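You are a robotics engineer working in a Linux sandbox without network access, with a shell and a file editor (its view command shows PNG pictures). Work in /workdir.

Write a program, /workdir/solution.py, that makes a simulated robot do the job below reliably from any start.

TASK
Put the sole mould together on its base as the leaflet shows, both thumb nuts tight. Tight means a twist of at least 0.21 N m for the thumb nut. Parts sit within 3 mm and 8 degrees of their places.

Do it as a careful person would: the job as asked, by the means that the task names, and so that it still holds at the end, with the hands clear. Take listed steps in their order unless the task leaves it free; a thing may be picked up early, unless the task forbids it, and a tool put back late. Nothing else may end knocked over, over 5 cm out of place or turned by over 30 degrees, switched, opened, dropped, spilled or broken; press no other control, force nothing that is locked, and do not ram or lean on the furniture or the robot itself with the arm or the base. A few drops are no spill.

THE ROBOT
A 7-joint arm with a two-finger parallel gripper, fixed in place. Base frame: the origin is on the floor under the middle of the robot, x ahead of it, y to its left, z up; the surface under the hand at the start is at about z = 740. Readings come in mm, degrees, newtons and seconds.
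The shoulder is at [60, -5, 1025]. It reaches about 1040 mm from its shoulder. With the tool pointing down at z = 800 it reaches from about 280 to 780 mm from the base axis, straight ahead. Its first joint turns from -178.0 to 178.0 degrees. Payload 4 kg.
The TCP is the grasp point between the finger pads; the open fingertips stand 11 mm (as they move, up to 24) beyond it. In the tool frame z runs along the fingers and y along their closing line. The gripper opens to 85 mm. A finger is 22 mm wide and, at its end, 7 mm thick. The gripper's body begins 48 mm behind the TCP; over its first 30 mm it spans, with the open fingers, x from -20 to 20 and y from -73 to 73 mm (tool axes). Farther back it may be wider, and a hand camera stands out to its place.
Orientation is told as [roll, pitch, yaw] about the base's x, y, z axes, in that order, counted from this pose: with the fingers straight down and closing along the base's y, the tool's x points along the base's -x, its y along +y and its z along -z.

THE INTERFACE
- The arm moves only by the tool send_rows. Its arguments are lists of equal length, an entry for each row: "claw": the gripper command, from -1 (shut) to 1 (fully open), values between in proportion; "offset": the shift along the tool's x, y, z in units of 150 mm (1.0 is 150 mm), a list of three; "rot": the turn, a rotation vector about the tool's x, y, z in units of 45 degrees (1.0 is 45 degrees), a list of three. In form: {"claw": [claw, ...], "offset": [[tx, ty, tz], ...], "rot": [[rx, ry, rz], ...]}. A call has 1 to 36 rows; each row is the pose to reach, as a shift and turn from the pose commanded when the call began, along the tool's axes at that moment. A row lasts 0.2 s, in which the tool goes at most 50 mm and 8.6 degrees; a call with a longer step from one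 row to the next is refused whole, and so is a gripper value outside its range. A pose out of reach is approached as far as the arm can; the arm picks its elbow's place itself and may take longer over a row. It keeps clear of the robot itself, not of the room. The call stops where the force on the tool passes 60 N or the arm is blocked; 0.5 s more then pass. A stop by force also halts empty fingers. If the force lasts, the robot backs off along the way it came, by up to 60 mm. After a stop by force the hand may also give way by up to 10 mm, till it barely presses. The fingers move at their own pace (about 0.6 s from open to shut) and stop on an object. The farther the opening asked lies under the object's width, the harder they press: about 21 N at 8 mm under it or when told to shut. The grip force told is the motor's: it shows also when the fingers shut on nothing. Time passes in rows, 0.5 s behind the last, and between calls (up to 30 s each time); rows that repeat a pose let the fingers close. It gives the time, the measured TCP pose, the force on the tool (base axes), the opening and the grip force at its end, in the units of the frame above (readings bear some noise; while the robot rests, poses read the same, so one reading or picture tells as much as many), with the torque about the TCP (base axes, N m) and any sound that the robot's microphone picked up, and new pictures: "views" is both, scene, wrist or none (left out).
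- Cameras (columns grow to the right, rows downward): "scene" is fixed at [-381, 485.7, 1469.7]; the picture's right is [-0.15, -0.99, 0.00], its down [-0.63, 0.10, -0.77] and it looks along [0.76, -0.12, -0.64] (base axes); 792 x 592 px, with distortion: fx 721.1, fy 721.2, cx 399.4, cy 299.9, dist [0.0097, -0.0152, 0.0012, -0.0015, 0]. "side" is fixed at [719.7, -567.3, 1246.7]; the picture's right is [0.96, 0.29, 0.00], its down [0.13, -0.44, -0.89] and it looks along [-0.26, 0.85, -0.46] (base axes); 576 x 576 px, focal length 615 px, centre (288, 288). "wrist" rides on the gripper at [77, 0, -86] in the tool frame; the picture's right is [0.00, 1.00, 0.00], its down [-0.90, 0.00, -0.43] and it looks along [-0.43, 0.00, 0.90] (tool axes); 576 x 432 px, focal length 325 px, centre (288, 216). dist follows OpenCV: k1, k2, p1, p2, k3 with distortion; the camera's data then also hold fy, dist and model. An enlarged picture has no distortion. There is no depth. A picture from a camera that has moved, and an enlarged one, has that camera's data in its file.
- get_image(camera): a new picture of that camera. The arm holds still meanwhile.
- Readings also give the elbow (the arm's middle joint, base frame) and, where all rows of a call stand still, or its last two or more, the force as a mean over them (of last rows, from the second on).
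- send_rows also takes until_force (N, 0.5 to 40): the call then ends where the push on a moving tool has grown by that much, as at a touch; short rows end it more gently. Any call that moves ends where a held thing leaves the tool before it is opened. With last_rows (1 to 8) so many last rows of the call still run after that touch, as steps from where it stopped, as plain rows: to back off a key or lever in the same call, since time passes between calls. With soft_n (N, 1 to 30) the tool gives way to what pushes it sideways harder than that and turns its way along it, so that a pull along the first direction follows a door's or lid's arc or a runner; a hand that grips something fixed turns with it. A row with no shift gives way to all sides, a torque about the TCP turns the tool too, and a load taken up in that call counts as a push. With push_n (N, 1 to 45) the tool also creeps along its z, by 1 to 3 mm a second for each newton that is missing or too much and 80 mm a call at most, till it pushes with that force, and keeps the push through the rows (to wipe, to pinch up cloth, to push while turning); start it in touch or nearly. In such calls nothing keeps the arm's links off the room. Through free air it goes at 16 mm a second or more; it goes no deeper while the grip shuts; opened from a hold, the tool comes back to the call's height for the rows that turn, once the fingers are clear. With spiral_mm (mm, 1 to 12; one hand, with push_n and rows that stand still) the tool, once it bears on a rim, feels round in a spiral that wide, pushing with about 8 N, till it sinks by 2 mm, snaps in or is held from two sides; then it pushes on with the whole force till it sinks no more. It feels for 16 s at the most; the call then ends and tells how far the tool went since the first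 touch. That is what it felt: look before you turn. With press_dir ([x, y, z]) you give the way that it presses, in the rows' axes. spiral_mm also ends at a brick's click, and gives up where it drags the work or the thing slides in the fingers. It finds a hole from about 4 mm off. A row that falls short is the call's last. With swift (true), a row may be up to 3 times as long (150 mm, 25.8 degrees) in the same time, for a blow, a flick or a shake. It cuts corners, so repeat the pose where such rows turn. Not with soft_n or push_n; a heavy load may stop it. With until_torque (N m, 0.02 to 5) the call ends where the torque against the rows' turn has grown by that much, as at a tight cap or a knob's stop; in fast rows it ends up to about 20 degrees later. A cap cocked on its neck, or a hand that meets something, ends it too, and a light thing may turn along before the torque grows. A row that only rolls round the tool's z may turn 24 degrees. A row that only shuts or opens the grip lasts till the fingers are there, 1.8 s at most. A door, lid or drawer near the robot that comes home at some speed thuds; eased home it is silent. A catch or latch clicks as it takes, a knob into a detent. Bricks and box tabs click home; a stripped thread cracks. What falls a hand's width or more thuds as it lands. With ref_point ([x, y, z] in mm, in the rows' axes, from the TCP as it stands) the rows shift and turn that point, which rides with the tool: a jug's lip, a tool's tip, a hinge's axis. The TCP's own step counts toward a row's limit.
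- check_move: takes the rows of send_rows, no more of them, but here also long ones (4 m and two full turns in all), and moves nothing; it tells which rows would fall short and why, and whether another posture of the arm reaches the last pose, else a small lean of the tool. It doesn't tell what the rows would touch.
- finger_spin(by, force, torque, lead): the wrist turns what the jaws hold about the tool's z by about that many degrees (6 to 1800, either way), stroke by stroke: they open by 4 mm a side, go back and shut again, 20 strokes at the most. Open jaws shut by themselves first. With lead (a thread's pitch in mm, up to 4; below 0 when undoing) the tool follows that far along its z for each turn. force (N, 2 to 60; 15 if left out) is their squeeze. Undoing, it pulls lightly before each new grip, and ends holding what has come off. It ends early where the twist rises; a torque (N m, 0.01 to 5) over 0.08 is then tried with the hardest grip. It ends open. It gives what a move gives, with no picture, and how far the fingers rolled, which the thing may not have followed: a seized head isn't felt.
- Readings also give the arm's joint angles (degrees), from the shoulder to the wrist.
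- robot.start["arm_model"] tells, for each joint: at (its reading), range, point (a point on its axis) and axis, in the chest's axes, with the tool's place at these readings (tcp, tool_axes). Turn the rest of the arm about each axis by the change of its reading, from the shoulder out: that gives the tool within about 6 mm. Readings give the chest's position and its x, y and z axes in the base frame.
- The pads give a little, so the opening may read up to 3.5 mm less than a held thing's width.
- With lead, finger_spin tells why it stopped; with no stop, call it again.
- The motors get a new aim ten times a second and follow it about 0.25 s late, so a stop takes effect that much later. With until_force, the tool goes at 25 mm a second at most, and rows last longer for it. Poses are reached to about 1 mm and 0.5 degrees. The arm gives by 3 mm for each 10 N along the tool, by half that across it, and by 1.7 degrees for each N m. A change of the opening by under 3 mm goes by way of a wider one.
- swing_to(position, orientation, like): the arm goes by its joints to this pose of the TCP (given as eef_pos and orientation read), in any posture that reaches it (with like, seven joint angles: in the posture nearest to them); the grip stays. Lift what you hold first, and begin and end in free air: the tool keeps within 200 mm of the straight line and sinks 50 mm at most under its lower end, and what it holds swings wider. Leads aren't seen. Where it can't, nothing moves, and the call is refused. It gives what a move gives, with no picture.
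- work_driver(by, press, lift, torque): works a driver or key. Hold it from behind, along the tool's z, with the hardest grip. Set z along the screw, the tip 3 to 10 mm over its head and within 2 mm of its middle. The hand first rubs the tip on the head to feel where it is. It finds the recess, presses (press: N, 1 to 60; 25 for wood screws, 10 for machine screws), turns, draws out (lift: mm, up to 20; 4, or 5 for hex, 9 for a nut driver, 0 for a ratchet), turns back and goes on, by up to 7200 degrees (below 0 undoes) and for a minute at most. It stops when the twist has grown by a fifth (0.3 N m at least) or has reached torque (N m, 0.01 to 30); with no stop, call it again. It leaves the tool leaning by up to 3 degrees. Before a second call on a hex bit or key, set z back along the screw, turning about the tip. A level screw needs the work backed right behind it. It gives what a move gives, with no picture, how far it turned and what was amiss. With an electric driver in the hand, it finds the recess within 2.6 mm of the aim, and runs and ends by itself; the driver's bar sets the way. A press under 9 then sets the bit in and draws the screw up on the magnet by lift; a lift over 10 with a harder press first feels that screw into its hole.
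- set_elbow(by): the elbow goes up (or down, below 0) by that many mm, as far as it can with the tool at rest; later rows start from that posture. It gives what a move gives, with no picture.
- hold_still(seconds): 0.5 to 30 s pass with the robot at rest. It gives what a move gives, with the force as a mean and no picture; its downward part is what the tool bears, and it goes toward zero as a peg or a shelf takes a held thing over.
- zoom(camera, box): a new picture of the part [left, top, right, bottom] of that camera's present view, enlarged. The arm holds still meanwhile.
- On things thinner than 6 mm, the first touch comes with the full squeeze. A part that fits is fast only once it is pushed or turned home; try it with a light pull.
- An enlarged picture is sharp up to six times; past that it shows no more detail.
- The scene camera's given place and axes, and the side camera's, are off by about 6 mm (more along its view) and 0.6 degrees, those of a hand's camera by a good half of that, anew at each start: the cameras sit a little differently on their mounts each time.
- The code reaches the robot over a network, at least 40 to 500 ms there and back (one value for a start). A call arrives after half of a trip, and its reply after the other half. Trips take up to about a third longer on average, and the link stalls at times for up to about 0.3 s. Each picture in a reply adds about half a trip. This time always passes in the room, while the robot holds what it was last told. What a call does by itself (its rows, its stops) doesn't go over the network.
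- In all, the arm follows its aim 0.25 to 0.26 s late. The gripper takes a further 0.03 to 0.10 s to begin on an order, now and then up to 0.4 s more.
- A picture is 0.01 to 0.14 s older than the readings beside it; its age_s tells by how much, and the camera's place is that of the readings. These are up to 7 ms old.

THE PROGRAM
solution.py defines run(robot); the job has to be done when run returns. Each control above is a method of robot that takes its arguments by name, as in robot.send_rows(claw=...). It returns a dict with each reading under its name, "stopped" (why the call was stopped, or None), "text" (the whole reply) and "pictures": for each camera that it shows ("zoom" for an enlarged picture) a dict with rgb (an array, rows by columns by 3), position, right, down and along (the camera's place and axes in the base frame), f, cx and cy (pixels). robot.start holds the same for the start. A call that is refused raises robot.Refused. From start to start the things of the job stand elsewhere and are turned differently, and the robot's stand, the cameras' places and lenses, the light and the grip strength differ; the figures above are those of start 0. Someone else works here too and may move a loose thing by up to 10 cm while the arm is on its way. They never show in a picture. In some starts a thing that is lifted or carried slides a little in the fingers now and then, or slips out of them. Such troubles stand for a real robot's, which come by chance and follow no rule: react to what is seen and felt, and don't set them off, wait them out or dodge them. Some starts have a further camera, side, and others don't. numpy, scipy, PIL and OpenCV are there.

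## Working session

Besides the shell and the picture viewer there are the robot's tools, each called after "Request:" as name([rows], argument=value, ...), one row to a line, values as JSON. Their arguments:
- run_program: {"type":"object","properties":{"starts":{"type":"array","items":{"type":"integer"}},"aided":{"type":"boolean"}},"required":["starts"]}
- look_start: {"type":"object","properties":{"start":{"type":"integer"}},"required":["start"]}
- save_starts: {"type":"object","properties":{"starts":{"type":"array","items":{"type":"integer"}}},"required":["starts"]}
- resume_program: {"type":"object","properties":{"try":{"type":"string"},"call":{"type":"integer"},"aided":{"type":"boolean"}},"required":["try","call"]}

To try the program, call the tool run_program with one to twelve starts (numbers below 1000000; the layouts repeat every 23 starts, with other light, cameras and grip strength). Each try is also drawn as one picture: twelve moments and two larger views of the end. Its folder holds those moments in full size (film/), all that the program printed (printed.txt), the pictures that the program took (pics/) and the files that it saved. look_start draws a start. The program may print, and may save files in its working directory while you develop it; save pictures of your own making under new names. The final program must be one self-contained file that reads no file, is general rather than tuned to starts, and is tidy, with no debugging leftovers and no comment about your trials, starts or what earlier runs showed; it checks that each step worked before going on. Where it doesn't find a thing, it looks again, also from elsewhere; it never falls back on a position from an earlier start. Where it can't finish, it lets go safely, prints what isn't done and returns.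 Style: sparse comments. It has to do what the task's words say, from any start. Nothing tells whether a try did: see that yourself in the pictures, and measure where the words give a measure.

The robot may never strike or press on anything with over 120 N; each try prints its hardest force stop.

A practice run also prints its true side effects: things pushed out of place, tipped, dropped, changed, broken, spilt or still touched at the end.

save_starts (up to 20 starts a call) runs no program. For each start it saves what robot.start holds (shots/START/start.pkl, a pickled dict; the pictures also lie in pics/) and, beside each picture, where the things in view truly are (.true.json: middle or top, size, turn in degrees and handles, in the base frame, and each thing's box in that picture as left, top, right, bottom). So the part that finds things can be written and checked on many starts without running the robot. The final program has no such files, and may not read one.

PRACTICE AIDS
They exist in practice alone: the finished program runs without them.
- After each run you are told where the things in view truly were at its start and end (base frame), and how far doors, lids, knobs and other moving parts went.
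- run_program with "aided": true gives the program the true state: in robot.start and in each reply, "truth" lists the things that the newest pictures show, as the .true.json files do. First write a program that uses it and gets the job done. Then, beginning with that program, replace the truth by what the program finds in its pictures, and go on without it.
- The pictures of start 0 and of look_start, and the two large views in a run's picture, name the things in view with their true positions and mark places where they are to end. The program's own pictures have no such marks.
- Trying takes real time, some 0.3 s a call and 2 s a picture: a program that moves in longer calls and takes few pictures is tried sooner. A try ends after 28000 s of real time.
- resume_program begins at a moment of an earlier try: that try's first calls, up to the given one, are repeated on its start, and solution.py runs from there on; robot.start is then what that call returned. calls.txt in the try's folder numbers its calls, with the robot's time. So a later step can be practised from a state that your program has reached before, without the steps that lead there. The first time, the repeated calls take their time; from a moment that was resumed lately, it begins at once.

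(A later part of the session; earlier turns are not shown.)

Request:
run_program(starts=[70,48,37,41,30,12,26,28])

```text
start 70: the program ran to its end; ended at 833 s after 432 calls; force stops 0; side effects: none; picture: runs/033_start70/film.png
truly, at the start (base frame, mm): mould base middle [483.0, 538.0, 776.0], turned -23.0 degrees; heel insert middle [332.0, 474.0, 746.0], turned 4.0 degrees; waist insert middle [527.0, 142.0, 746.0], turned -80.0 degrees; ball insert middle [403.0, 379.0, 746.0], turned -109.0 degrees; toe insert middle [297.0, 384.0, 746.0], turned 132.0 degrees; heel core middle [190.0, 494.0, 744.0], turned -69.0 degrees; size plug middle [236.0, 443.0, 750.0], turned 62.0 degrees; guide pin middle [559.0, 312.0, 769.0], turned -47.0 degrees; guide pin middle [593.0, 275.0, 769.0], turned -47.0 degrees; guide pin middle [627.0, 238.0, 769.0], turned -47.0 degrees; guide pin middle [661.0, 202.0, 769.0], turned -47.0 degrees; side frame middle [205.0, 652.0, 752.0], turned -48.0 degrees; side frame middle [297.0, 775.0, 752.0], turned 168.0 degrees; mould lid middle [773.0, 328.0, 752.0], turned -136.0 degrees; sprue bush middle [419.0, 240.0, 753.0], turned 129.0 degrees; washer middle [539.0, 259.0, 769.0], turned -47.0 degrees
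truly, at the end (base frame, mm): mould base middle [483.0, 538.0, 776.0], turned -23.0 degrees; heel insert middle [432.0, 557.0, 766.0], turned -23.0 degrees; waist insert middle [468.0, 541.0, 766.0], turned -23.0 degrees; ball insert middle [503.0, 530.0, 766.0], turned -23.0 degrees; toe insert middle [537.0, 518.0, 766.0], turned -23.0 degrees; heel core middle [433.0, 557.0, 776.0], turned 157.0 degrees; size plug middle [468.0, 543.0, 770.0], turned -156.0 degrees; guide pin middle [401.0, 533.0, 770.0], turned -21.0 degrees; guide pin middle [549.0, 402.0, 745.0], turned -178.0 degrees; guide pin middle [627.0, 238.0, 769.0], turned -47.0 degrees; guide pin middle [661.0, 202.0, 769.0], turned -47.0 degrees; side frame middle [205.0, 652.0, 752.0], turned -48.0 degrees; side frame middle [297.0, 775.0, 752.0], turned 168.0 degrees; mould lid middle [773.0, 328.0, 752.0], turned -136.0 degrees; sprue bush middle [419.0, 240.0, 753.0], turned 129.0 degrees; washer middle [539.0, 259.0, 769.0], turned -47.0 degrees
124 Trying again: the fingers missed the size plug.
182 Trying again: the part slipped out of the fingers.
204 Trying again: the fingers missed the guide pin.
226 Trying again: the fingers missed the guide pin.
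249 Trying again: the fingers missed the guide pin.
272 Trying again: the fingers missed the guide pin.
294 Trying again: the fingers missed the guide pin.
316 Trying again: the fingers missed the guide pin.
338 Trying again: the fingers missed the guide pin.
360 Trying again: the fingers missed the guide pin.
383 Trying again: the fingers missed the guide pin.
407 Trying again: the fingers missed the guide pin.
430 Trying again: the fingers missed the guide pin.
430 Giving up: a step has failed time and again.
432 Not done: putting in the guide pin, putting in the blue side frame, putting in the red side frame, putting in the lid, putting in the sprue bush, putting in the washer, putting in the thumb nut, tightening the thumb nuts.
432 end 1262

start 48: the program ran to its end; ended at 902 s after 487 calls; force stops 0; side effects: none; picture: runs/033_start48/film.png
truly, at the start (base frame, mm): mould base middle [409.0, 524.0, 776.0], turned 135.0 degrees; heel insert middle [432.0, 82.0, 746.0], turned -95.0 degrees; waist insert middle [559.0, 268.0, 746.0], turned 145.0 degrees; ball insert middle [268.0, 386.0, 746.0], turned -150.0 degrees; toe insert middle [591.0, 88.0, 746.0], turned -6.0 degrees; heel core middle [199.0, 291.0, 744.0], turned 41.0 degrees; size plug middle [306.0, 663.0, 750.0], turned -29.0 degrees; guide pin middle [444.0, 277.0, 769.0], turned -45.0 degrees; guide pin middle [479.0, 241.0, 769.0], turned -45.0 degrees; guide pin middle [515.0, 206.0, 769.0], turned -45.0 degrees; guide pin middle [550.0, 170.0, 769.0], turned -45.0 degrees; side frame middle [99.0, 516.0, 752.0], turned -161.0 degrees; side frame middle [203.0, 719.0, 752.0], turned -129.0 degrees; mould lid middle [694.0, 278.0, 752.0], turned -46.0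 degrees; sprue bush middle [645.0, 124.0, 753.0], turned 113.0 degrees; washer middle [426.0, 224.0, 769.0], turned -45.0 degrees
truly, at the end (base frame, mm): mould base middle [409.0, 524.0, 776.0], turned 135.0 degrees; heel insert middle [449.0, 487.0, 766.0], turned 135.0 degrees; waist insert middle [421.0, 516.0, 766.0], turned 134.0 degrees; ball insert middle [393.0, 539.0, 766.0], turned 135.0 degrees; toe insert middle [367.0, 564.0, 766.0], turned 135.0 degrees; heel core middle [448.0, 488.0, 776.0], turned 135.0 degrees; size plug middle [421.0, 516.0, 770.0], turned 90.0 degrees; guide pin middle [331.0, 551.0, 770.0], turned -142.0 degrees; guide pin middle [486.0, 497.0, 770.0], turned 75.0 degrees; guide pin middle [435.0, 446.0, 770.0], turned 74.0 degrees; guide pin middle [382.0, 602.0, 770.0], turned -135.0 degrees; side frame middle [426.0, 542.0, 772.0], turned 135.0 degrees; side frame middle [392.0, 506.0, 772.0], turned 135.0 degrees; mould lid middle [409.0, 524.0, 796.0], turned -45.0 degrees; sprue bush middle [409.0, 525.0, 806.0], turned -112.0 degrees; washer middle [482.0, 450.0, 794.0], turned -23.0 degrees
142 Trying again: the part slipped out of the fingers.
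268 Trying again: the red side frame has slid in the fingers.
396 Trying again: the thumb nut is not in its seat.
487 Not done: tightening the thumb nuts.
487 end 1961

start 37: the program ran to its end; ended at 843 s after 461 calls; force stops 0; side effects: none; picture: runs/033_start37/film.png
truly, at the start (base frame, mm): mould base middle [466.0, 315.0, 776.0], turned -40.0 degrees; heel insert middle [237.0, 284.0, 746.0], turned 1.0 degrees; waist insert middle [425.0, 186.0, 746.0], turned -19.0 degrees; ball insert middle [238.0, 487.0, 746.0], turned 157.0 degrees; toe insert middle [360.0, 231.0, 746.0], turned -84.0 degrees; heel core middle [295.0, 618.0, 744.0], turned -68.0 degrees; size plug middle [378.0, 501.0, 750.0], turned -155.0 degrees; guide pin middle [487.0, 72.0, 769.0], turned -46.0 degrees; guide pin middle [522.0, 36.0, 769.0], turned -46.0 degrees; guide pin middle [557.0, 0.0, 769.0], turned -46.0 degrees; guide pin middle [592.0, -36.0, 769.0], turned -46.0 degrees; side frame middle [73.0, 597.0, 752.0], turned 45.0 degrees; side frame middle [541.0, 446.0, 752.0], turned 141.0 degrees; mould lid middle [725.0, 186.0, 752.0], turned -70.0 degrees; sprue bush middle [673.0, 12.0, 753.0], turned -64.0 degrees; washer middle [469.0, 19.0, 769.0], turned -46.0 degrees
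truly, at the end (base frame, mm): mould base middle [466.0, 315.0, 776.0], turned -40.0 degrees; heel insert middle [422.0, 349.0, 766.0], turned -40.0 degrees; waist insert middle [452.0, 322.0, 766.0], turned -40.0 degrees; ball insert middle [483.0, 302.0, 766.0], turned -40.0 degrees; toe insert middle [511.0, 279.0, 766.0], turned -41.0 degrees; heel core middle [423.0, 349.0, 776.0], turned 140.0 degrees; size plug middle [453.0, 324.0, 770.0], turned -175.0 degrees; guide pin middle [386.0, 335.0, 770.0], turned -11.0 degrees; guide pin middle [433.0, 390.0, 771.0], turned -11.0 degrees; guide pin middle [499.0, 240.0, 770.0], turned -11.0 degrees; guide pin middle [546.0, 295.0, 770.0], turned -11.0 degrees; side frame middle [450.0, 297.0, 772.0], turned -40.0 degrees; side frame middle [482.0, 334.0, 772.0], turned -40.0 degrees; mould lid middle [465.0, 315.0, 796.0], turned 140.0 degrees; sprue bush middle [465.0, 315.0, 806.0], turned -44.0 degrees; washer middle [387.0, 382.0, 794.0], turned -122.0 degrees
60 Trying again: the part slipped out of the fingers.
80 Trying again: the fingers missed the heel insert.
273 Trying again: the blue side frame has slid in the fingers.
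461 Not done: tightening the thumb nuts.
461 end 1811

start 41: the program ran to its end; ended at 705 s after 398 calls; force stops 0; side effects: none; picture: runs/033_start41/film.png
truly, at the start (base frame, mm): mould base middle [553.0, 428.0, 776.0], turned 111.0 degrees; heel insert middle [231.0, 357.0, 746.0], turned 81.0 degrees; waist insert middle [506.0, 106.0, 746.0], turned 58.0 degrees; ball insert middle [108.0, 458.0, 746.0], turned 19.0 degrees; toe insert middle [187.0, 541.0, 746.0], turned -121.0 degrees; heel core middle [164.0, 646.0, 744.0], turned 142.0 degrees; size plug middle [324.0, 454.0, 750.0], turned 59.0 degrees; guide pin middle [610.0, 216.0, 769.0], turned -43.0 degrees; guide pin middle [647.0, 182.0, 769.0], turned -43.0 degrees; guide pin middle [684.0, 148.0, 769.0], turned -43.0 degrees; guide pin middle [721.0, 114.0, 769.0], turned -43.0 degrees; side frame middle [265.0, 562.0, 752.0], turned -45.0 degrees; side frame middle [283.0, 684.0, 752.0], turned -35.0 degrees; mould lid middle [799.0, 233.0, 752.0], turned -32.0 degrees; sprue bush middle [712.0, -14.0, 753.0], turned -93.0 degrees; washer middle [595.0, 162.0, 769.0], turned -43.0 degrees
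truly, at the end (base frame, mm): mould base middle [553.0, 428.0, 776.0], turned 111.0 degrees; heel insert middle [575.0, 378.0, 766.0], turned 111.0 degrees; waist insert middle [561.0, 416.0, 766.0], turned 111.0 degrees; ball insert middle [545.0, 449.0, 766.0], turned 111.0 degrees; toe insert middle [530.0, 481.0, 766.0], turned 111.0 degrees; heel core middle [574.0, 379.0, 776.0], turned 111.0 degrees; size plug middle [560.0, 416.0, 770.0], turned 125.0 degrees; guide pin middle [613.0, 372.0, 770.0], turned 68.0 degrees; guide pin middle [546.0, 347.0, 770.0], turned 68.0 degrees; guide pin middle [559.0, 510.0, 771.0], turned 85.0 degrees; guide pin middle [492.0, 484.0, 770.0], turned 68.0 degrees; side frame middle [575.0, 438.0, 772.0], turned 111.0 degrees; side frame middle [531.0, 420.0, 772.0], turned 111.0 degrees; mould lid middle [553.0, 428.0, 796.0], turned 111.0 degrees; sprue bush middle [553.0, 427.0, 806.0], turned 18.0 degrees; washer middle [590.0, 332.0, 794.0], turned -46.0 degrees
398 Not done: tightening the thumb nuts.
398 end 1611

start 30: the program ran to its end; ended at 484 s after 171 calls; force stops 0; side effects: none; picture: runs/033_start30/film.png
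truly, at the start (base frame, mm): mould base middle [364.0, 501.0, 776.0], turned 0.0 degrees; heel insert middle [239.0, 350.0, 746.0], turned 121.0 degrees; waist insert middle [343.0, 387.0, 746.0], turned 27.0 degrees; ball insert middle [350.0, 629.0, 746.0], turned 116.0 degrees; toe insert middle [453.0, 346.0, 746.0], turned -31.0 degrees; heel core middle [272.0, 406.0, 744.0], turned -179.0 degrees; size plug middle [133.0, 420.0, 750.0], turned -154.0 degrees; guide pin middle [557.0, 433.0, 769.0], turned -9.0 degrees; guide pin middle [607.0, 425.0, 769.0], turned -9.0 degrees; guide pin middle [656.0, 417.0, 769.0], turned -9.0 degrees; guide pin middle [706.0, 409.0, 769.0], turned -9.0 degrees; side frame middle [-44.0, 387.0, 752.0], turned -170.0 degrees; side frame middle [19.0, 649.0, 752.0], turned -35.0 degrees; mould lid middle [673.0, 599.0, 752.0], turned -32.0 degrees; sprue bush middle [726.0, 295.0, 753.0], turned 117.0 degrees; washer middle [574.0, 380.0, 769.0], turned -9.0 degrees
truly, at the end (base frame, mm): mould base middle [364.0, 501.0, 776.0], turned 0.0 degrees; heel insert middle [309.0, 499.0, 766.0], turned 0.0 degrees; waist insert middle [349.0, 498.0, 766.0], turned 0.0 degrees; ball insert middle [350.0, 629.0, 746.0], turned 116.0 degrees; toe insert middle [438.0, 329.0, 755.0], turned 54.0 degrees; heel core middle [272.0, 406.0, 744.0], turned -179.0 degrees; size plug middle [133.0, 420.0, 750.0], turned -154.0 degrees; guide pin middle [557.0, 433.0, 769.0], turned -9.0 degrees; guide pin middle [607.0, 425.0, 769.0], turned -9.0 degrees; guide pin middle [656.0, 417.0, 769.0], turned -9.0 degrees; guide pin middle [706.0, 409.0, 769.0], turned -9.0 degrees; side frame middle [-44.0, 387.0, 752.0], turned -170.0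 degrees; side frame middle [19.0, 649.0, 752.0], turned -35.0 degrees; mould lid middle [673.0, 599.0, 752.0], turned -32.0 degrees; sprue bush middle [726.0, 295.0, 753.0], turned 117.0 degrees; washer middle [574.0, 380.0, 769.0], turned -9.0 degrees
76 Trying again: the part slipped out of the fingers.
169 Giving up: the toe insert was not found.
171 Not done: putting in the toe insert, putting in the ball insert, putting in the heel core, putting in the size plug, putting in the guide pin, putting in the blue side frame, putting in the red side frame, putting in the lid, putting in the sprue bush, putting in the washer, putting in the thumb nut, tightening the thumb nuts.
171 end 996

start 12: the program ran to its end; ended at 968 s after 452 calls; force stops 0; side effects: none; picture: runs/033_start12/film.png
truly, at the start (base frame, mm): mould base middle [352.0, 497.0, 776.0], turned -46.0 degrees; heel insert middle [472.0, 177.0, 746.0], turned -93.0 degrees; waist insert middle [265.0, 319.0, 746.0], turned 122.0 degrees; ball insert middle [11.0, 757.0, 746.0], turned -42.0 degrees; toe insert middle [505.0, 506.0, 746.0], turned -47.0 degrees; heel core middle [399.0, 598.0, 744.0], turned -171.0 degrees; size plug middle [370.0, 336.0, 750.0], turned -71.0 degrees; guide pin middle [519.0, 381.0, 769.0], turned -65.0 degrees; guide pin middle [541.0, 336.0, 769.0], turned -65.0 degrees; guide pin middle [562.0, 291.0, 769.0], turned -65.0 degrees; guide pin middle [583.0, 246.0, 769.0], turned -65.0 degrees; side frame middle [96.0, 580.0, 752.0], turned -77.0 degrees; side frame middle [222.0, 791.0, 752.0], turned -65.0 degrees; mould lid middle [686.0, 360.0, 752.0], turned 136.0 degrees; sprue bush middle [648.0, 72.0, 753.0], turned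 156.0 degrees; washer middle [485.0, 338.0, 769.0], turned -65.0 degrees
truly, at the end (base frame, mm): mould base middle [352.0, 497.0, 776.0], turned -46.0 degrees; heel insert middle [312.0, 536.0, 766.0], turned -46.0 degrees; waist insert middle [339.0, 506.0, 766.0], turned -46.0 degrees; ball insert middle [367.0, 482.0, 766.0], turned -46.0 degrees; toe insert middle [394.0, 458.0, 766.0], turned -46.0 degrees; heel core middle [313.0, 535.0, 776.0], turned -46.0 degrees; size plug middle [341.0, 506.0, 770.0], turned -61.0 degrees; guide pin middle [429.0, 470.0, 770.0], turned -51.0 degrees; guide pin middle [378.0, 419.0, 770.0], turned -55.0 degrees; guide pin middle [326.0, 576.0, 770.0], turned -20.0 degrees; guide pin middle [275.0, 526.0, 770.0], turned -22.0 degrees; side frame middle [334.0, 481.0, 772.0], turned -46.0 degrees; side frame middle [369.0, 515.0, 772.0], turned -46.0 degrees; mould lid middle [352.0, 498.0, 796.0], turned 134.0 degrees; sprue bush middle [352.0, 498.0, 806.0], turned -71.0 degrees; washer middle [279.0, 572.0, 794.0], turned -110.0 degrees
219 Trying again: the part slipped out of the fingers.
311 Trying again: the part slipped out of the fingers.
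452 Not done: tightening the thumb nuts.
452 end 1946

start 26: the program ran to its end; ended at 1137 s after 559 calls; force stops 0; side effects: none; picture: runs/033_start26/film.png
truly, at the start (base frame, mm): mould base middle [391.0, 539.0, 776.0], turned 128.0 degrees; heel insert middle [32.0, 567.0, 746.0], turned 92.0 degrees; waist insert middle [491.0, 289.0, 746.0], turned -70.0 degrees; ball insert middle [355.0, 353.0, 746.0], turned 118.0 degrees; toe insert middle [203.0, 555.0, 746.0], turned -165.0 degrees; heel core middle [344.0, 727.0, 744.0], turned -140.0 degrees; size plug middle [274.0, 751.0, 750.0], turned 56.0 degrees; guide pin middle [554.0, 238.0, 769.0], turned -42.0 degrees; guide pin middle [591.0, 205.0, 769.0], turned -42.0 degrees; guide pin middle [629.0, 171.0, 769.0], turned -42.0 degrees; guide pin middle [666.0, 138.0, 769.0], turned -42.0 degrees; side frame middle [191.0, 438.0, 752.0], turned -55.0 degrees; side frame middle [132.0, 686.0, 752.0], turned 54.0 degrees; mould lid middle [739.0, 318.0, 752.0], turned -111.0 degrees; sprue bush middle [429.0, 249.0, 753.0], turned -153.0 degrees; washer middle [539.0, 184.0, 769.0], turned -42.0 degrees
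truly, at the end (base frame, mm): mould base middle [391.0, 539.0, 776.0], turned 128.0 degrees; heel insert middle [426.0, 497.0, 766.0], turned 127.0 degrees; waist insert middle [403.0, 530.0, 766.0], turned 128.0 degrees; ball insert middle [377.0, 557.0, 766.0], turned 128.0 degrees; toe insert middle [354.0, 584.0, 766.0], turned 127.0 degrees; heel core middle [425.0, 498.0, 776.0], turned -52.0 degrees; size plug middle [402.0, 528.0, 770.0], turned 23.0 degrees; guide pin middle [464.0, 503.0, 770.0], turned 71.0 degrees; guide pin middle [408.0, 459.0, 770.0], turned 85.0 degrees; guide pin middle [374.0, 620.0, 770.0], turned -104.0 degrees; guide pin middle [317.0, 576.0, 770.0], turned -73.0 degrees; side frame middle [410.0, 554.0, 772.0], turned 128.0 degrees; side frame middle [371.0, 525.0, 772.0], turned 127.0 degrees; mould lid middle [391.0, 539.0, 796.0], turned -52.0 degrees; sprue bush middle [391.0, 539.0, 806.0], turned -40.0 degrees; washer middle [454.0, 457.0, 794.0], turned -29.0 degrees
40 Trying again: the fingers missed the waist insert.
199 Trying again: the part slipped out of the fingers.
220 Trying again: the fingers met something beside the guide pin.
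273 Trying again: the part slipped out of the fingers.
296 Trying again: the fingers missed the guide pin.
390 Trying again: the part slipped out of the fingers.
559 Not done: tightening the thumb nuts.
559 end 2117

start 28: the program ran to its end; ended at 885 s after 494 calls; force stops 0; side effects: none; picture: runs/033_start28/film.png
truly, at the start (base frame, mm): mould base middle [554.0, 235.0, 776.0], turned -27.0 degrees; heel insert middle [387.0, 183.0, 746.0], turned 66.0 degrees; waist insert middle [543.0, -27.0, 746.0], turned 77.0 degrees; ball insert middle [153.0, 477.0, 746.0], turned -170.0 degrees; toe insert middle [491.0, 448.0, 746.0], turned -74.0 degrees; heel core middle [236.0, 368.0, 744.0], turned -59.0 degrees; size plug middle [442.0, 169.0, 750.0], turned -120.0 degrees; guide pin middle [668.0, 39.0, 769.0], turned -45.0 degrees; guide pin middle [704.0, 3.0, 769.0], turned -45.0 degrees; guide pin middle [739.0, -32.0, 769.0], turned -45.0 degrees; guide pin middle [774.0, -67.0, 769.0], turned -45.0 degrees; side frame middle [279.0, 405.0, 752.0], turned -45.0 degrees; side frame middle [448.0, 568.0, 752.0], turned 68.0 degrees; mould lid middle [896.0, 92.0, 752.0], turned -115.0 degrees; sprue bush middle [762.0, -211.0, 753.0], turned 81.0 degrees; washer middle [651.0, -14.0, 769.0], turned -45.0 degrees
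truly, at the end (base frame, mm): mould base middle [554.0, 235.0, 776.0], turned -27.0 degrees; heel insert middle [505.0, 258.0, 766.0], turned -27.0 degrees; waist insert middle [539.0, 238.0, 766.0], turned -27.0 degrees; ball insert middle [574.0, 225.0, 766.0], turned -27.0 degrees; toe insert middle [607.0, 210.0, 766.0], turned -27.0 degrees; heel core middle [505.0, 257.0, 776.0], turned -26.0 degrees; size plug middle [540.0, 239.0, 770.0], turned -3.0 degrees; guide pin middle [472.0, 236.0, 771.0], turned -12.0 degrees; guide pin middle [505.0, 300.0, 771.0], turned -12.0 degrees; guide pin middle [604.0, 169.0, 771.0], turned -12.0 degrees; guide pin middle [637.0, 233.0, 771.0], turned -117.0 degrees; side frame middle [544.0, 213.0, 772.0], turned -27.0 degrees; side frame middle [566.0, 257.0, 772.0], turned -27.0 degrees; mould lid middle [554.0, 236.0, 796.0], turned -27.0 degrees; sprue bush middle [554.0, 235.0, 806.0], turned 159.0 degrees; washer middle [461.0, 281.0, 794.0], turned -139.0 degrees
125 Trying again: the part slipped out of the fingers.
494 Not done: tightening the thumb nuts.
494 end 1886
```

```bash
cd /workdir/runs; for d in 033_start*; do echo "$d"; grep -E "heard|held thing|^ *[0-9]+ (found|seen)" $d/log.txt | grep -B1 -A1 "held thing" | sed 's/send_rows stopped in//; s/: the held thing left the tool; the commanded pose is now the measured one//' | grep -v '^--' | cut -c1-130; done; echo; awk '$1>=182 && $1<=230 || /^>>>/ && $2>=182 && $2<230' 033_start70/log.txt | cut -c1-200; echo; awk '$1>=76' 033_start30/log.txt | tail -22 | cut -c1-200
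```

```text
033_start12
215 seen    v46 blue side frame [-0.1 -0.1  0.1] [ 85.1 577.2 740.3]
    ! 219  row 10 [] [178.4, 523.0, 862.9]
227 found   v49 blue side frame 0.97 [107.  582.6 751.8] 0
307 seen    v65 washer [-0.9 -0.3  5. ] [510.4 282.5 767.6]
    ! 311  row 9 [] [450.1, 359.9, 852.0]
319 found   v68 washer 0.98 [501.8 296.6 762.1] 1
033_start26
195 seen    v47 guide pin [ 0.4 -0.5 -3.2] [627.6 170.9 743.7]
    ! 199  row 20 [] [464.4, 453.2, 879.6]
207 found   v50 guide pin 0.96 [501.  381.9 746.9] 90 0.47 [562.9 619.4 767.8] 153
269 seen    v67 guide pin [ 0.4 -0.5 -3.2] [664.8 137.5 743.7]
    ! 273  row 21 [] [437.5, 423.3, 878.5]
282 found   v70 guide pin 0.96 [487.7 363.1 746.2] 90
386 seen    v95 red side frame [0.1 0.2 0.1] [122.4 692.9 739.7]
    ! 390  row 12 [] [250.2, 589.5, 862.7]
398 found   v98 red side frame 0.99 [177.4 649.8 751.2] 0
033_start28
121 seen    v31 size plug [-0.  -0.2  0. ] [442.3 169.9 740.2]
    ! 125  row 7 [] [463.3, 185.1, 862.6]
133 found   v34 size plug 0.55 [472.2 197.3 749.8] 14 0.00 [611.3   7.3 745.9] 90
033_start30
 72 seen    v22 toe insert [-0.1  0.2  0.1] [453.  346.6 739.9]
    ! 76  row 9 [] [424.2, 418.4, 849.9]
 84 found   v25 toe insert 0.00 [580.5 235.2 730.9] 134 0.00 [595.1 234.1 729.7] 134
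033_start37
 56 seen    v19 heel insert [ 0.2 -0.1  0.1] [236.5 285.4 739.8]
    ! 60  row 7 [] [267.3, 293.3, 850.4]
 68 found   v22 heel insert 0.99 [243.5 283.9 746. ] 0
033_start41
033_start48
138 seen    v34 guide pin [ 0.  -0.2  0.3] [445.2 276.6 744.2]
    ! 142  row 8 [] [449.9, 306.8, 881.4]
150 found   v37 guide pin 0.84 [591.6 281.5 746.9] 90
033_start70
178 seen    v46 guide pin [ 0.3 -0.3  2.2] [593.2 274.1 743.9]
    ! 182  row 15 [] [494.4, 463.9, 881.4]
190 found   v49 guide pin 0.96 [535.6 394.1 746.6] 90

>>> 182 Trying again: the part slipped out of the fingers.
190 found   v49 guide pin 0.96 [535.6 394.1 746.6] 90
196 inspect v52 guide pin 0.95 0.94 [535.6 393.9 746.1] [-26.3  96.5   0. ]
199 taper   1.4012198
199 regrip  guide pin cost 6.7 left 0 w 10 open 28 pick tilt 35 roll 65 put tilt 55
203 grip    err [1.1 0.7 3.7] [-0.3 -0.1 -0.2] F [0.6 0.4 2.4] w 0.0 25.7 t 368.2
>>> 204 Trying again: the fingers missed the guide pin.
212 found   v57 guide pin 0.95 [549.7 398.6 747.1] 90
218 inspect v60 guide pin 0.94 0.96 [550.  397.2 746.6] [-25.9  96.6  -0. ]
221 taper   1.3681026
221 regrip  guide pin cost 13.2 left 1 w 10 open 28 pick tilt 0 roll 66 put tilt 0
225 grip    err [0.1 0.5 1.3] [ 0.   0.  -0.2] F [-0.7 -0.4  3.5] w 0.0 26.1 t 412.3
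>>> 226 Trying again: the fingers missed the guide pin.

== 0 waist insert 78
== 1 heel insert 119
== 2 toe insert 167
>>> 76 Trying again: the part slipped out of the fingers.
 84 found   v25 toe insert 0.00 [580.5 235.2 730.9] 134 0.00 [595.1 234.1 729.7] 134
104 found   v35 toe insert 0.58 [438.9 329.8 759.1] 90 0.47 [572.9 606.2 761. ] 65 0.39 [654.1 556.8 760.6] 115 0.38 [647.8 561.  759.8] 65 0.05 [659.1 644.9 756.3] 43 0.03 [686.4 637.4 748.8] 135 0.0
110 inspect v38 toe insert 0.45 0.42 0.39 0.23 0.53 0.17 [334.9 738.9 762.3] [-14.5 -88.  -45.3]
116 inspect v41 toe insert 0.33 0.33 0.33 0.43 0.22 0.00 [238.5 741.2 755.7] [-12.5 -96.  -24.9]
123 inspect v44 toe insert 0.54 0.34 0.12 0.03 [438.9 329.9 759.7] [ 80.6 -59.2   1. ]
129 found   v47 toe insert 0.46 [265.8 252.3 754.5] 63 0.00 [598.  237.1 731.7] 130
149 found   v57 toe insert 0.62 [438.8 329.7 759.4] 90 0.38 [647.5 560.8 762.7] 111 0.27 [685.5 625.4 761. ] 47 0.15 [679.8 541.2 762.8] 67 0.03 [671.4 643.  752.4] 132 0.00 [570.3 624.4 735.3] 122 0.
155 inspect v60 toe insert 0.22 0.16 0.41 0.40 0.45 0.44 0.34 [316.5 740.  766.3] [-14.6 -87.7 -45.8]
162 inspect v63 toe insert 0.49 0.38 0.26 0.47 0.48 0.39 0.00 [326.5 732.1 756.9] [ 4.5 90.4 42.4]
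169 inspect v66 toe insert 0.57 0.37 0.26 0.14 0.60 0.39 [652.3 253.6 760.5] [ -1.7 -92.1  38.9]
>>> 169 Giving up: the toe insert was not found.
>>> 171 Not done: putting in the toe insert, putting in the ball insert, putting in the heel core, putting in the size plug, putting in the guide pin, putting in the blue side frame, putting in the re
>>> 171 end 996
```

```bash
cd /workdir/dev; cat e2_fallen.py
```

```text
# ---------------------------------------------------------------- fallen parts

@lru_cache(None)
def attitudes(shape):
    """The ways that a part may come to lie, about its middle."""
    big, found = shape.size > 60, []
    for tilt in (0, 8, 16, 24, 90, 180) if big else np.arange(0, 181, 22.5):
        ring = 1 if tilt % 180 == 0 else 8 if big else int(16 * np.sin(np.radians(tilt)))
        for about in np.arange(ring if shape.turns else 1) * 360 / ring:
            for yaw in np.arange(0, 360 / max(shape.turns, 1) if shape.turns or ring > 1 else 1, 5 if big else 15):
                found.append(turn(z=yaw) @ turn(y=tilt) @ turn(z=about) @ shift(*-shape.middle))
    return found


def flipped(shape, T, x=180, y=0, z=0):
    return T @ shift(*shape.middle) @ turn(x, y, z) @ shift(*-shape.middle)


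def unlike(shape, A, B):
    """How far apart two poses put the part's points."""
    points = shape.corners[::7] if shape.turns else shape.middle + np.outer([-1, 1], UP) * shape.size
    return norm(apply(A, points) - apply(B, points)).max()


class Silhouette(View):
    """A view cut down to one colour, in which a shiny part shows its outline alone."""
    tolerance = 1.5

    def __init__(self, view, colour, things):
        self.__dict__.update(view.__dict__)
        base = things[0]
        self.skin, plate = view.colour(colour), view.hidden([base]) > view.hidden()
        if colour == 'black':
            self.skin[(view.chroma[..., 2] < view.light[2] - 0.9) & (view.hidden() == 0)] = 1
        bare = view.chroma[plate & (view.colour('navy') > 0)]
        if len(bare) > 100:
            self.skin[plate & (norm((view.chroma - np.median(bare, axis=0)) * [2, 2, 1]) < 0.33)] = 0
        self.explained = view.hidden([t for t in things if t.shape.colour == colour])
        if colour in PRINTS:
            cv2.fillPoly(self.explained, [view.project(apply(base.pose, lifted(PRINTS[colour], PLATE))).astype(np.int32)], 1)
        self.glow = cv2.GaussianBlur(self.skin, (0, 0), 1.2)[..., None].repeat(3, 2) + 1

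    def body(self, shape, T):
        mask = np.zeros_like(self.hand)
        for prism in shape.prisms:
            cv2.fillConvexPoly(mask, cv2.convexHull(self.project(apply(T, prism.corners)).astype(np.int32)), 1)
        return mask

    def edges(self, shape, T, hidden, floor=0):
        edges, seen = super().edges(shape, T, hidden, floor)
        inside = cv2.erode(self.body(shape, T), np.ones((5, 5)))
        return edges[sample(inside, self.project(apply(T, edges[:, :3]))) == 0], seen

    def overlap(self, shape, T, hidden):
        """The colour well inside the outline, less that just outside it."""
        body, scale = self.body(shape, T), self.f / norm(T[:3, 3] - self.eye)
        depth = (cv2.distanceTransform(body, cv2.DIST_L2, 3) - cv2.distanceTransform(1 - body, cv2.DIST_L2, 3)) / scale
        inner, outer = (self.skin[zone & (hidden == 0)] for zone in (depth > 2.5, abs(depth + 3.5) < 1.5))
        return inner.mean() * (1 - outer.mean()) if len(inner) and len(outer) else 0.0


class Search:
    """Looks in several views for a part that may lie in any way."""

    def __init__(self, views, shape, things, relief):
        self.views, self.shape, self.things, self.relief = views, shape, things, relief
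        self.outlines = [Silhouette(view, shape.colour, things) for view in views]
        inside = shape.middle + 0.8 * (shape.surface - shape.middle) if shape.size < 60 else lifted(shape.skin, shape.middle[2])
        self.inside = np.random.default_rng(0).permutation(inside)

    def suspects(self, tries):
        """Groups of places where the part's middle may be, first those whose colour nothing else explains."""
        shape, relief = self.shape, self.relief
        cell = np.clip(shape.size / 8, 2, 6)
        steps = np.arange(10, 430, cell).astype(int)
        column, row, z = (a.ravel() for a in np.meshgrid(steps, steps, relief.table + np.arange(2, 80, cell)))
        highest = cv2.dilate(relief.heights, np.ones((int(shape.size) * 2,) * 2))
        keep = (z > relief.solid[row, column] + 1) & (z < highest[row, column] + min(shape.size, 30))
        places = np.c_[relief.low + np.c_[column, row], z][keep]
        places = places[relief.outside(places) < 15]
        seen, tinted, fresh = np.zeros((3, len(places)))
        for view in self.outlines:
            uv = view.project(places)
            visible = sample(view.skyline(self.things), uv, 9999) < places[:, 2]
            solid = cv2.morphologyEx(cv2.morphologyEx(view.skin, cv2.MORPH_OPEN, np.ones((3, 3))), cv2.MORPH_CLOSE, np.ones((13, 13)))
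            colour = visible * sample(solid, uv)
            seen, tinted, fresh = seen + visible, tinted + colour, fresh + colour * (sample(view.explained, uv) == 0)
        keep = (tinted > 1.5) & (tinted > 0.6 * seen)
        places, weights = places[keep], (0.02 + (fresh[keep] / seen[keep]) ** 2) * (tinted[keep] / seen[keep]) ** 3
        for _ in range(tries):
            if not len(places):
                return
            probes = places[::1 + len(places) // 400]
            heaps = np.array([weights[group].sum() for group in cKDTree(places).query_ball_point(probes, 0.7 * shape.size)])
            heaps *= (heaps * cell ** 3 > 0.004 * shape.size ** 3) / (1 + norm(probes[:, :2] - relief.low - 220) / 100)
            if not heaps.any():
                return
            near = norm(places - probes[heaps.argmax()]) < max(30, shape.size)
            yield places[near]
            places, weights = places[~near], weights[~near]

    def rough_poses(self, places):
        """The poses round these places that agree best with the edges and colours of the views."""
        shape, centre, sights, scored, best = self.shape, places.mean(0), [], [], []
        for view, outline in zip(self.views, self.outlines):
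            uv, scale = view.project(centre), view.f / norm(centre - view.eye)
            if (uv > 10).all() and (uv < view.size - 10).all():
                seen, stride = 1 - view.hidden().astype(np.float32), np.array([1, view.size[0]])
                maps = edge_maps(170 * view.glow ** 0.25, seen, 1 + 2 * int(np.clip(shape.size / 14, 1.5, 4) * scale))
                sights.append((view, uv, stride, view.project(places).astype(int) @ stride, maps, np.maximum(outline.skin, 0.6 * (1 - seen))))
        for attitude in attitudes(shape) if sights else ():
            T = shift(*centre) @ attitude
            inside = apply(T, self.inside[:16])
            tint = np.mean([skin.take(at[:, None] + np.round(view.project(inside) - uv).astype(int) @ stride, mode='clip').mean(1)
                            for view, uv, stride, at, _, skin in sights], axis=0)
            keep, score = np.argsort(-tint)[:150], 0
            if tint[keep[0]] < 0.5:
                continue
            for view, uv, stride, at, maps, _ in sights:
                edges = np.vstack([prism.edges(apply(inv(T), view.eye)) for prism in shape.prisms])
                edges = edges[::1 + len(edges) // 50]
                points = view.project(apply(T, edges[:, :3]))
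                along = view.project(apply(T, edges[:, :3] + 0.1 * edges[:, 3:6])) - points
                bins = np.round(np.arctan2(along[:, 1], along[:, 0]) * 12 / np.pi + 6).astype(int) % 12
                offsets = bins * maps[0].size + np.round(points - uv).astype(int) @ stride
                score = score + maps.take(at[keep, None] + offsets, mode='clip').mean(1) / len(sights)
            score *= 0.3 + 0.7 * np.minimum(tint[keep] / 0.85, 1)
            scored.append((score.max(), shift(*places[keep[score.argmax()]]) @ attitude))
        for score, T in sorted(scored, key=lambda s: -s[0])[:200]:
            if len(best) < 8 and score > 0.25 and all(unlike(shape, T, other) > 0.3 * shape.size for other in best):
                best.append(T)
        return best

    def fit(self, guess, span=4):
        """A fit in all views and axes. Its merit is low unless it has the part's colour and rests on something."""
        shape, relief = self.shape, self.relief
        shiny = shape in (PIN, PLUG, BUSH, NUT) and 30 < slant(guess) < 150
        lying = shiny and abs(slant(guess) - 90) < 0.5
        top = apply(guess, shape.corners)[:, 2].max()
        first, *more = [(view, view.hidden(self.things, top)) for view in (self.outlines if shiny else self.views)]
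        for span in (span, span / 2, 2):
            fit = Fit(first[0], shape, guess, FREE * [1, 1, 1, 0.5, 1e-4 if lying else 1, 1], first[1], span, more=more)
            guess = fit.pose
            if fit.support < 0.3:
                break
        fit.merit = 0.0
        known = [apply(t.pose, shape.middle) for t in self.things if t.shape is shape]
        if len(fit.matches) < 2 or any(norm(apply(guess, shape.middle) - middle) < 7 for middle in known):
            return fit
        if shiny:
            overlap = np.mean([m.view.overlap(shape, guess, m.view.hidden(self.things, top)) for m in fit.matches])
            fit.support = (0.4 * fit.support + 0.6 * overlap) * (1 if lying else 0.92)
        points = apply(guess, shape.surface)
        sunk = np.percentile(relief.under(points, relief.solid) - points[:, 2], 98)
        afloat = (points[:, 2] - relief.under(points, relief.wide)).min()
        shown = np.hstack([sample(np.dstack([1 - view.hand, view.skin, view.skin > view.explained]).astype(np.float32),
                                  view.project(apply(guess, self.inside))).T for view in self.outlines]).sum(1) + 1e-9
        fit.merit = (fit.support * np.clip(1.3 - max(sunk, afloat) / 8, 0, 1) * min(0.2 + 1.1 * shown[1] / shown[0], 1)
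                     * min(0.8 + 0.3 * shown[2] / shown[1], 1))
        return fit

    def turned(self, guess):
        """Fits of a pose and of those that are half a turn from it."""
        halves = 180 * np.eye(3)[:3 if self.shape.turns else 1]
        return [self.fit(T) for T in (guess, *(flipped(self.shape, guess, *half) for half in halves))]

    def best(self, tries=8):
        """The best fit at each place where the part may be, the surest first."""
        shape, best = self.shape, []
        for places in self.suspects(tries):
            fits = [self.fit(T, max(4, shape.size / 7)) for T in self.rough_poses(places)]
            for T in [fit.pose for fit in sorted(fits, key=lambda f: -f.support)[:1] if fit.support > 0.45]:
                best.append(max(fits + self.turned(T), key=lambda f: f.merit))
            if best and best[-1].merit > 0.82:
                break
        return sorted(best, key=lambda f: -f.merit)


def rests(shape):
    """The ways to lay a part on the table, each with the quarter turns that are left till it is upright."""
    sides = [90, -90]
    if shape.turns:
        hull = Prism(cv2.convexHull(shape.face.outline.astype(np.float32))[:, 0].astype(float), 0, 1)
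        broad = norm(np.roll(hull.outline, -1, 0) - hull.outline) > 30
        sides = [a for a in np.degrees(np.arctan2(*hull.walls[broad].T[::-1]))
                 if any(abs(np.cos(np.radians(a - grip[2]))) < 0.2 for grip in shape.grips)]
    ways = [(0, np.eye(4)), (0 if shape in REVERSIBLE else 2, turn(x=180)), *[(1, turn(y=90) @ turn(z=-a)) for a in sides]]
    return [(left, shift(*-apply(R, shape.middle)[:2], -apply(R, shape.corners)[:, 2].min()) @ R) for left, R in ways]


def pinches(shape):
    """Frames on a part whose y the fingers can close along: with the width, the points touched and how unsure that is."""
    for x, y, direction, width, tip in shape.grips[:2 if shape.turns else 1]:
        prism = min(shape.prisms, key=lambda p: abs(np.clip(tip + 5, p.low, p.high) - tip - 5))
        heights = np.arange(prism.low + 0.5, prism.high)
        upright = np.outer(heights - heights.mean(), UP)
        yield flat(x, y, heights.mean(), direction + 90), width, upright, 0
    if shape is not LID:
        yield shift(*shape.middle) @ turn(x=90), shape.height, np.insert(disc(3)[::6], 1, 0, axis=1), 0 if shape.turns else 2
    for direction, offset in product(range(0, 180, 15), range(-40, 41, 20)) if shape.turns and shape is not LID else ():
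        frame = flat(*shape.middle, direction) @ shift(offset)
        rim = apply(inv(frame), lifted(shape.face.rim[0], 0))
        sides = rim[abs(rim[:, 0]) < 9, 1]
        if abs(offset) < shape.size / 2 and len(sides) and 10 < np.ptp(sides) < 58:
            yield frame @ shift(y=(sides.min() + sides.max()) / 2), np.ptp(sides), upright, 4 + abs(offset) / 20


def strain_of_tilt(R):
    """How awkward it is for the hand to work on the table in this attitude."""
    tilt, lean = np.degrees(np.arctan2(R[2, 0], -R[2, 2])), abs(np.degrees(np.arcsin(np.clip(R[2, 1], -1, 1))))
    return max(tilt / 30, -tilt / 20) + lean / 6 + BARRED * (not -42 < tilt < 59 or lean > 24)


class Regrip:
    """How to take a fallen or hemmed-in part so that it can be laid down as nearly upright as may be.

    The first relief is with the part and the second without it. The hand may lean less than the part, which
    then rights itself between the fingers.
    """

    def __init__(self, shape, pose, source, others):
        self.cost, lowest = np.inf, apply(pose, shape.corners)[:, 2].min()
        tips = np.array([(x, 0, z) for x in np.arange(-24, 25, 1.5) for z in np.arange(-20, 36, 1.0)])
        options = sorted(self.options(shape, pose), key=lambda option: option[0])
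        for awkward, left, rest, width, patch, hand, skewed in options[:1500]:
            if awkward + 1 > min(self.cost, BARRED):
                break
            corners = np.array([(x, s * (width / 2 + y), 0) for x in (-11, 0, 11) for y in (2, 7, 11.5) for s in (-1, 1)])
            points = apply(pose @ skewed, (tips[:, None] + corners).reshape(-1, 3))
            below, beside = ((points[:, 2] - others.under(points, heights)).reshape(len(tips), -1).min(1) for heights in (others.near, others.wide))
            below = np.minimum(below, points[:, 2].reshape(len(tips), -1).min(1) - lowest)
            after = apply(rest @ hand, tips)[:, 2] + (corners @ (rest @ hand)[2, :3]).min() + 2 * (shape is WASHER)
            touched = patch - tips[:, None]
            touched = np.clip(np.minimum(11 - abs(touched[..., 0]), 12 - abs(touched[..., 2] + 12)) / 1.5, 0, 1).sum(1)
            loss = 8 / (touched + 0.01) + norm(tips - [0, 0, 6]) / 25 + 1 / np.clip(np.minimum(below, after), 0.01, 4) + 0.7 * (beside < 0.3)
            for i in {np.argmin(loss + BARRED * ((below < floor) | (after < 1))) for floor in (0.8, 5)}:
                depth = shift(*tips[i] - [0, 0, tip_reach(width)])
                if awkward + loss[i] < self.cost and touched[i] >= 2:
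                    cost, gap = min((source.cost(pose @ skewed @ depth, width + gap) + 6 / gap, gap) for gap in (18, 8))
                    if awkward + loss[i] + cost < self.cost:
                        self.cost, self.left, self.rest = awkward + loss[i] + cost, left, rest
                        self.reach, self.grip, self.width, self.opening = skewed @ depth, hand @ depth, width, width + gap

    @staticmethod
    def options(shape, pose):
        """The hand's attitudes on the part that suit both taking it and laying it down."""
        spins, ways = [turn()] if shape.turns else headings(shape), rests(shape)
        for (frame, width, patch, unsure), angle, roll in product(pinches(shape), range(0, 360, 5), (0, 180)):
            hand = frame @ turn(y=angle) @ turn(z=roll)
            placings = [(12 * left + strain_of_tilt(rest @ hand), left, rest) for left, rest in ways if unsure < 4 or left != 1]
            placing, left, rest = min(placings, key=lambda option: option[0])
            for spin in spins if placing < BARRED else ():
                T = pose @ spin @ hand
                lean = np.degrees(np.arctan2(T[2, 1], -T[2, 2]))
                for skew in {0, *np.clip(round(lean), [-10, -22], [10, 22])} if shape.turns and abs(lean) > 6 else (0,):
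                    skewed = spin @ hand @ turn(x=skew)
                    awkward = unsure + placing + strain_of_tilt(pose @ skewed) + abs(skew) / 4
                    if awkward < BARRED and strain(pose @ skewed) < 1.3:
                        yield awkward, left, rest, width, apply(inv(hand) @ frame, patch), hand, skewed

    def pick(self, pose):
        return pose @ self.reach


def taper_lead(view, pose):
    """How much longer a lying pin's taper is at its top than at its foot; below 0 if it lies the other way round."""
    eye = apply(inv(pose), view.eye)
    angles = np.arctan2(eye[1], eye[0]) + np.radians(np.arange(-45, 46, 5))
    arc, spreads = 4.4 * np.c_[np.cos(angles), np.sin(angles)], []
    for end in (1, PIN.height - 1):
        tone = sample(view.glow ** 0.3, view.project(apply(pose, [lifted(arc, end + z) for z in np.arange(-4.5, 4.5, 0.15)])))
        change = norm(tone[2:] - tone[:-2]).mean(1)
        change = np.maximum(change - 0.15 * change.max(), 1e-9)
        spreads.append(0.15 * change.sum() ** 2 / (change ** 2).sum())
    return spreads[1] - spreads[0]


def lettering(view, top):
    """The share of a plug's upper end that is taken up by dark strokes, as of its size number."""
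    xy, uv = plan_view(view, top[:2] - 9, top[:2] + 9, 0.15, top[2])
    tone = np.log(sample(view.glow, uv)[..., :2].sum(2))
    brass = cv2.morphologyEx(sample(view.colour('brass'), uv), cv2.MORPH_CLOSE, np.ones((11, 11))) > 0.5
    depth = cv2.distanceTransform(np.pad(brass, 1).astype(np.uint8), cv2.DIST_L2, 3)[1:-1, 1:-1]
    middle = xy[depth > 0.9 * depth.max()].mean(0) if brass.any() else top[:2]
    return (cv2.morphologyEx(tone, cv2.MORPH_BLACKHAT, np.ones((11, 11)))[norm(xy - middle) < 3.8] > 0.5).mean()
```

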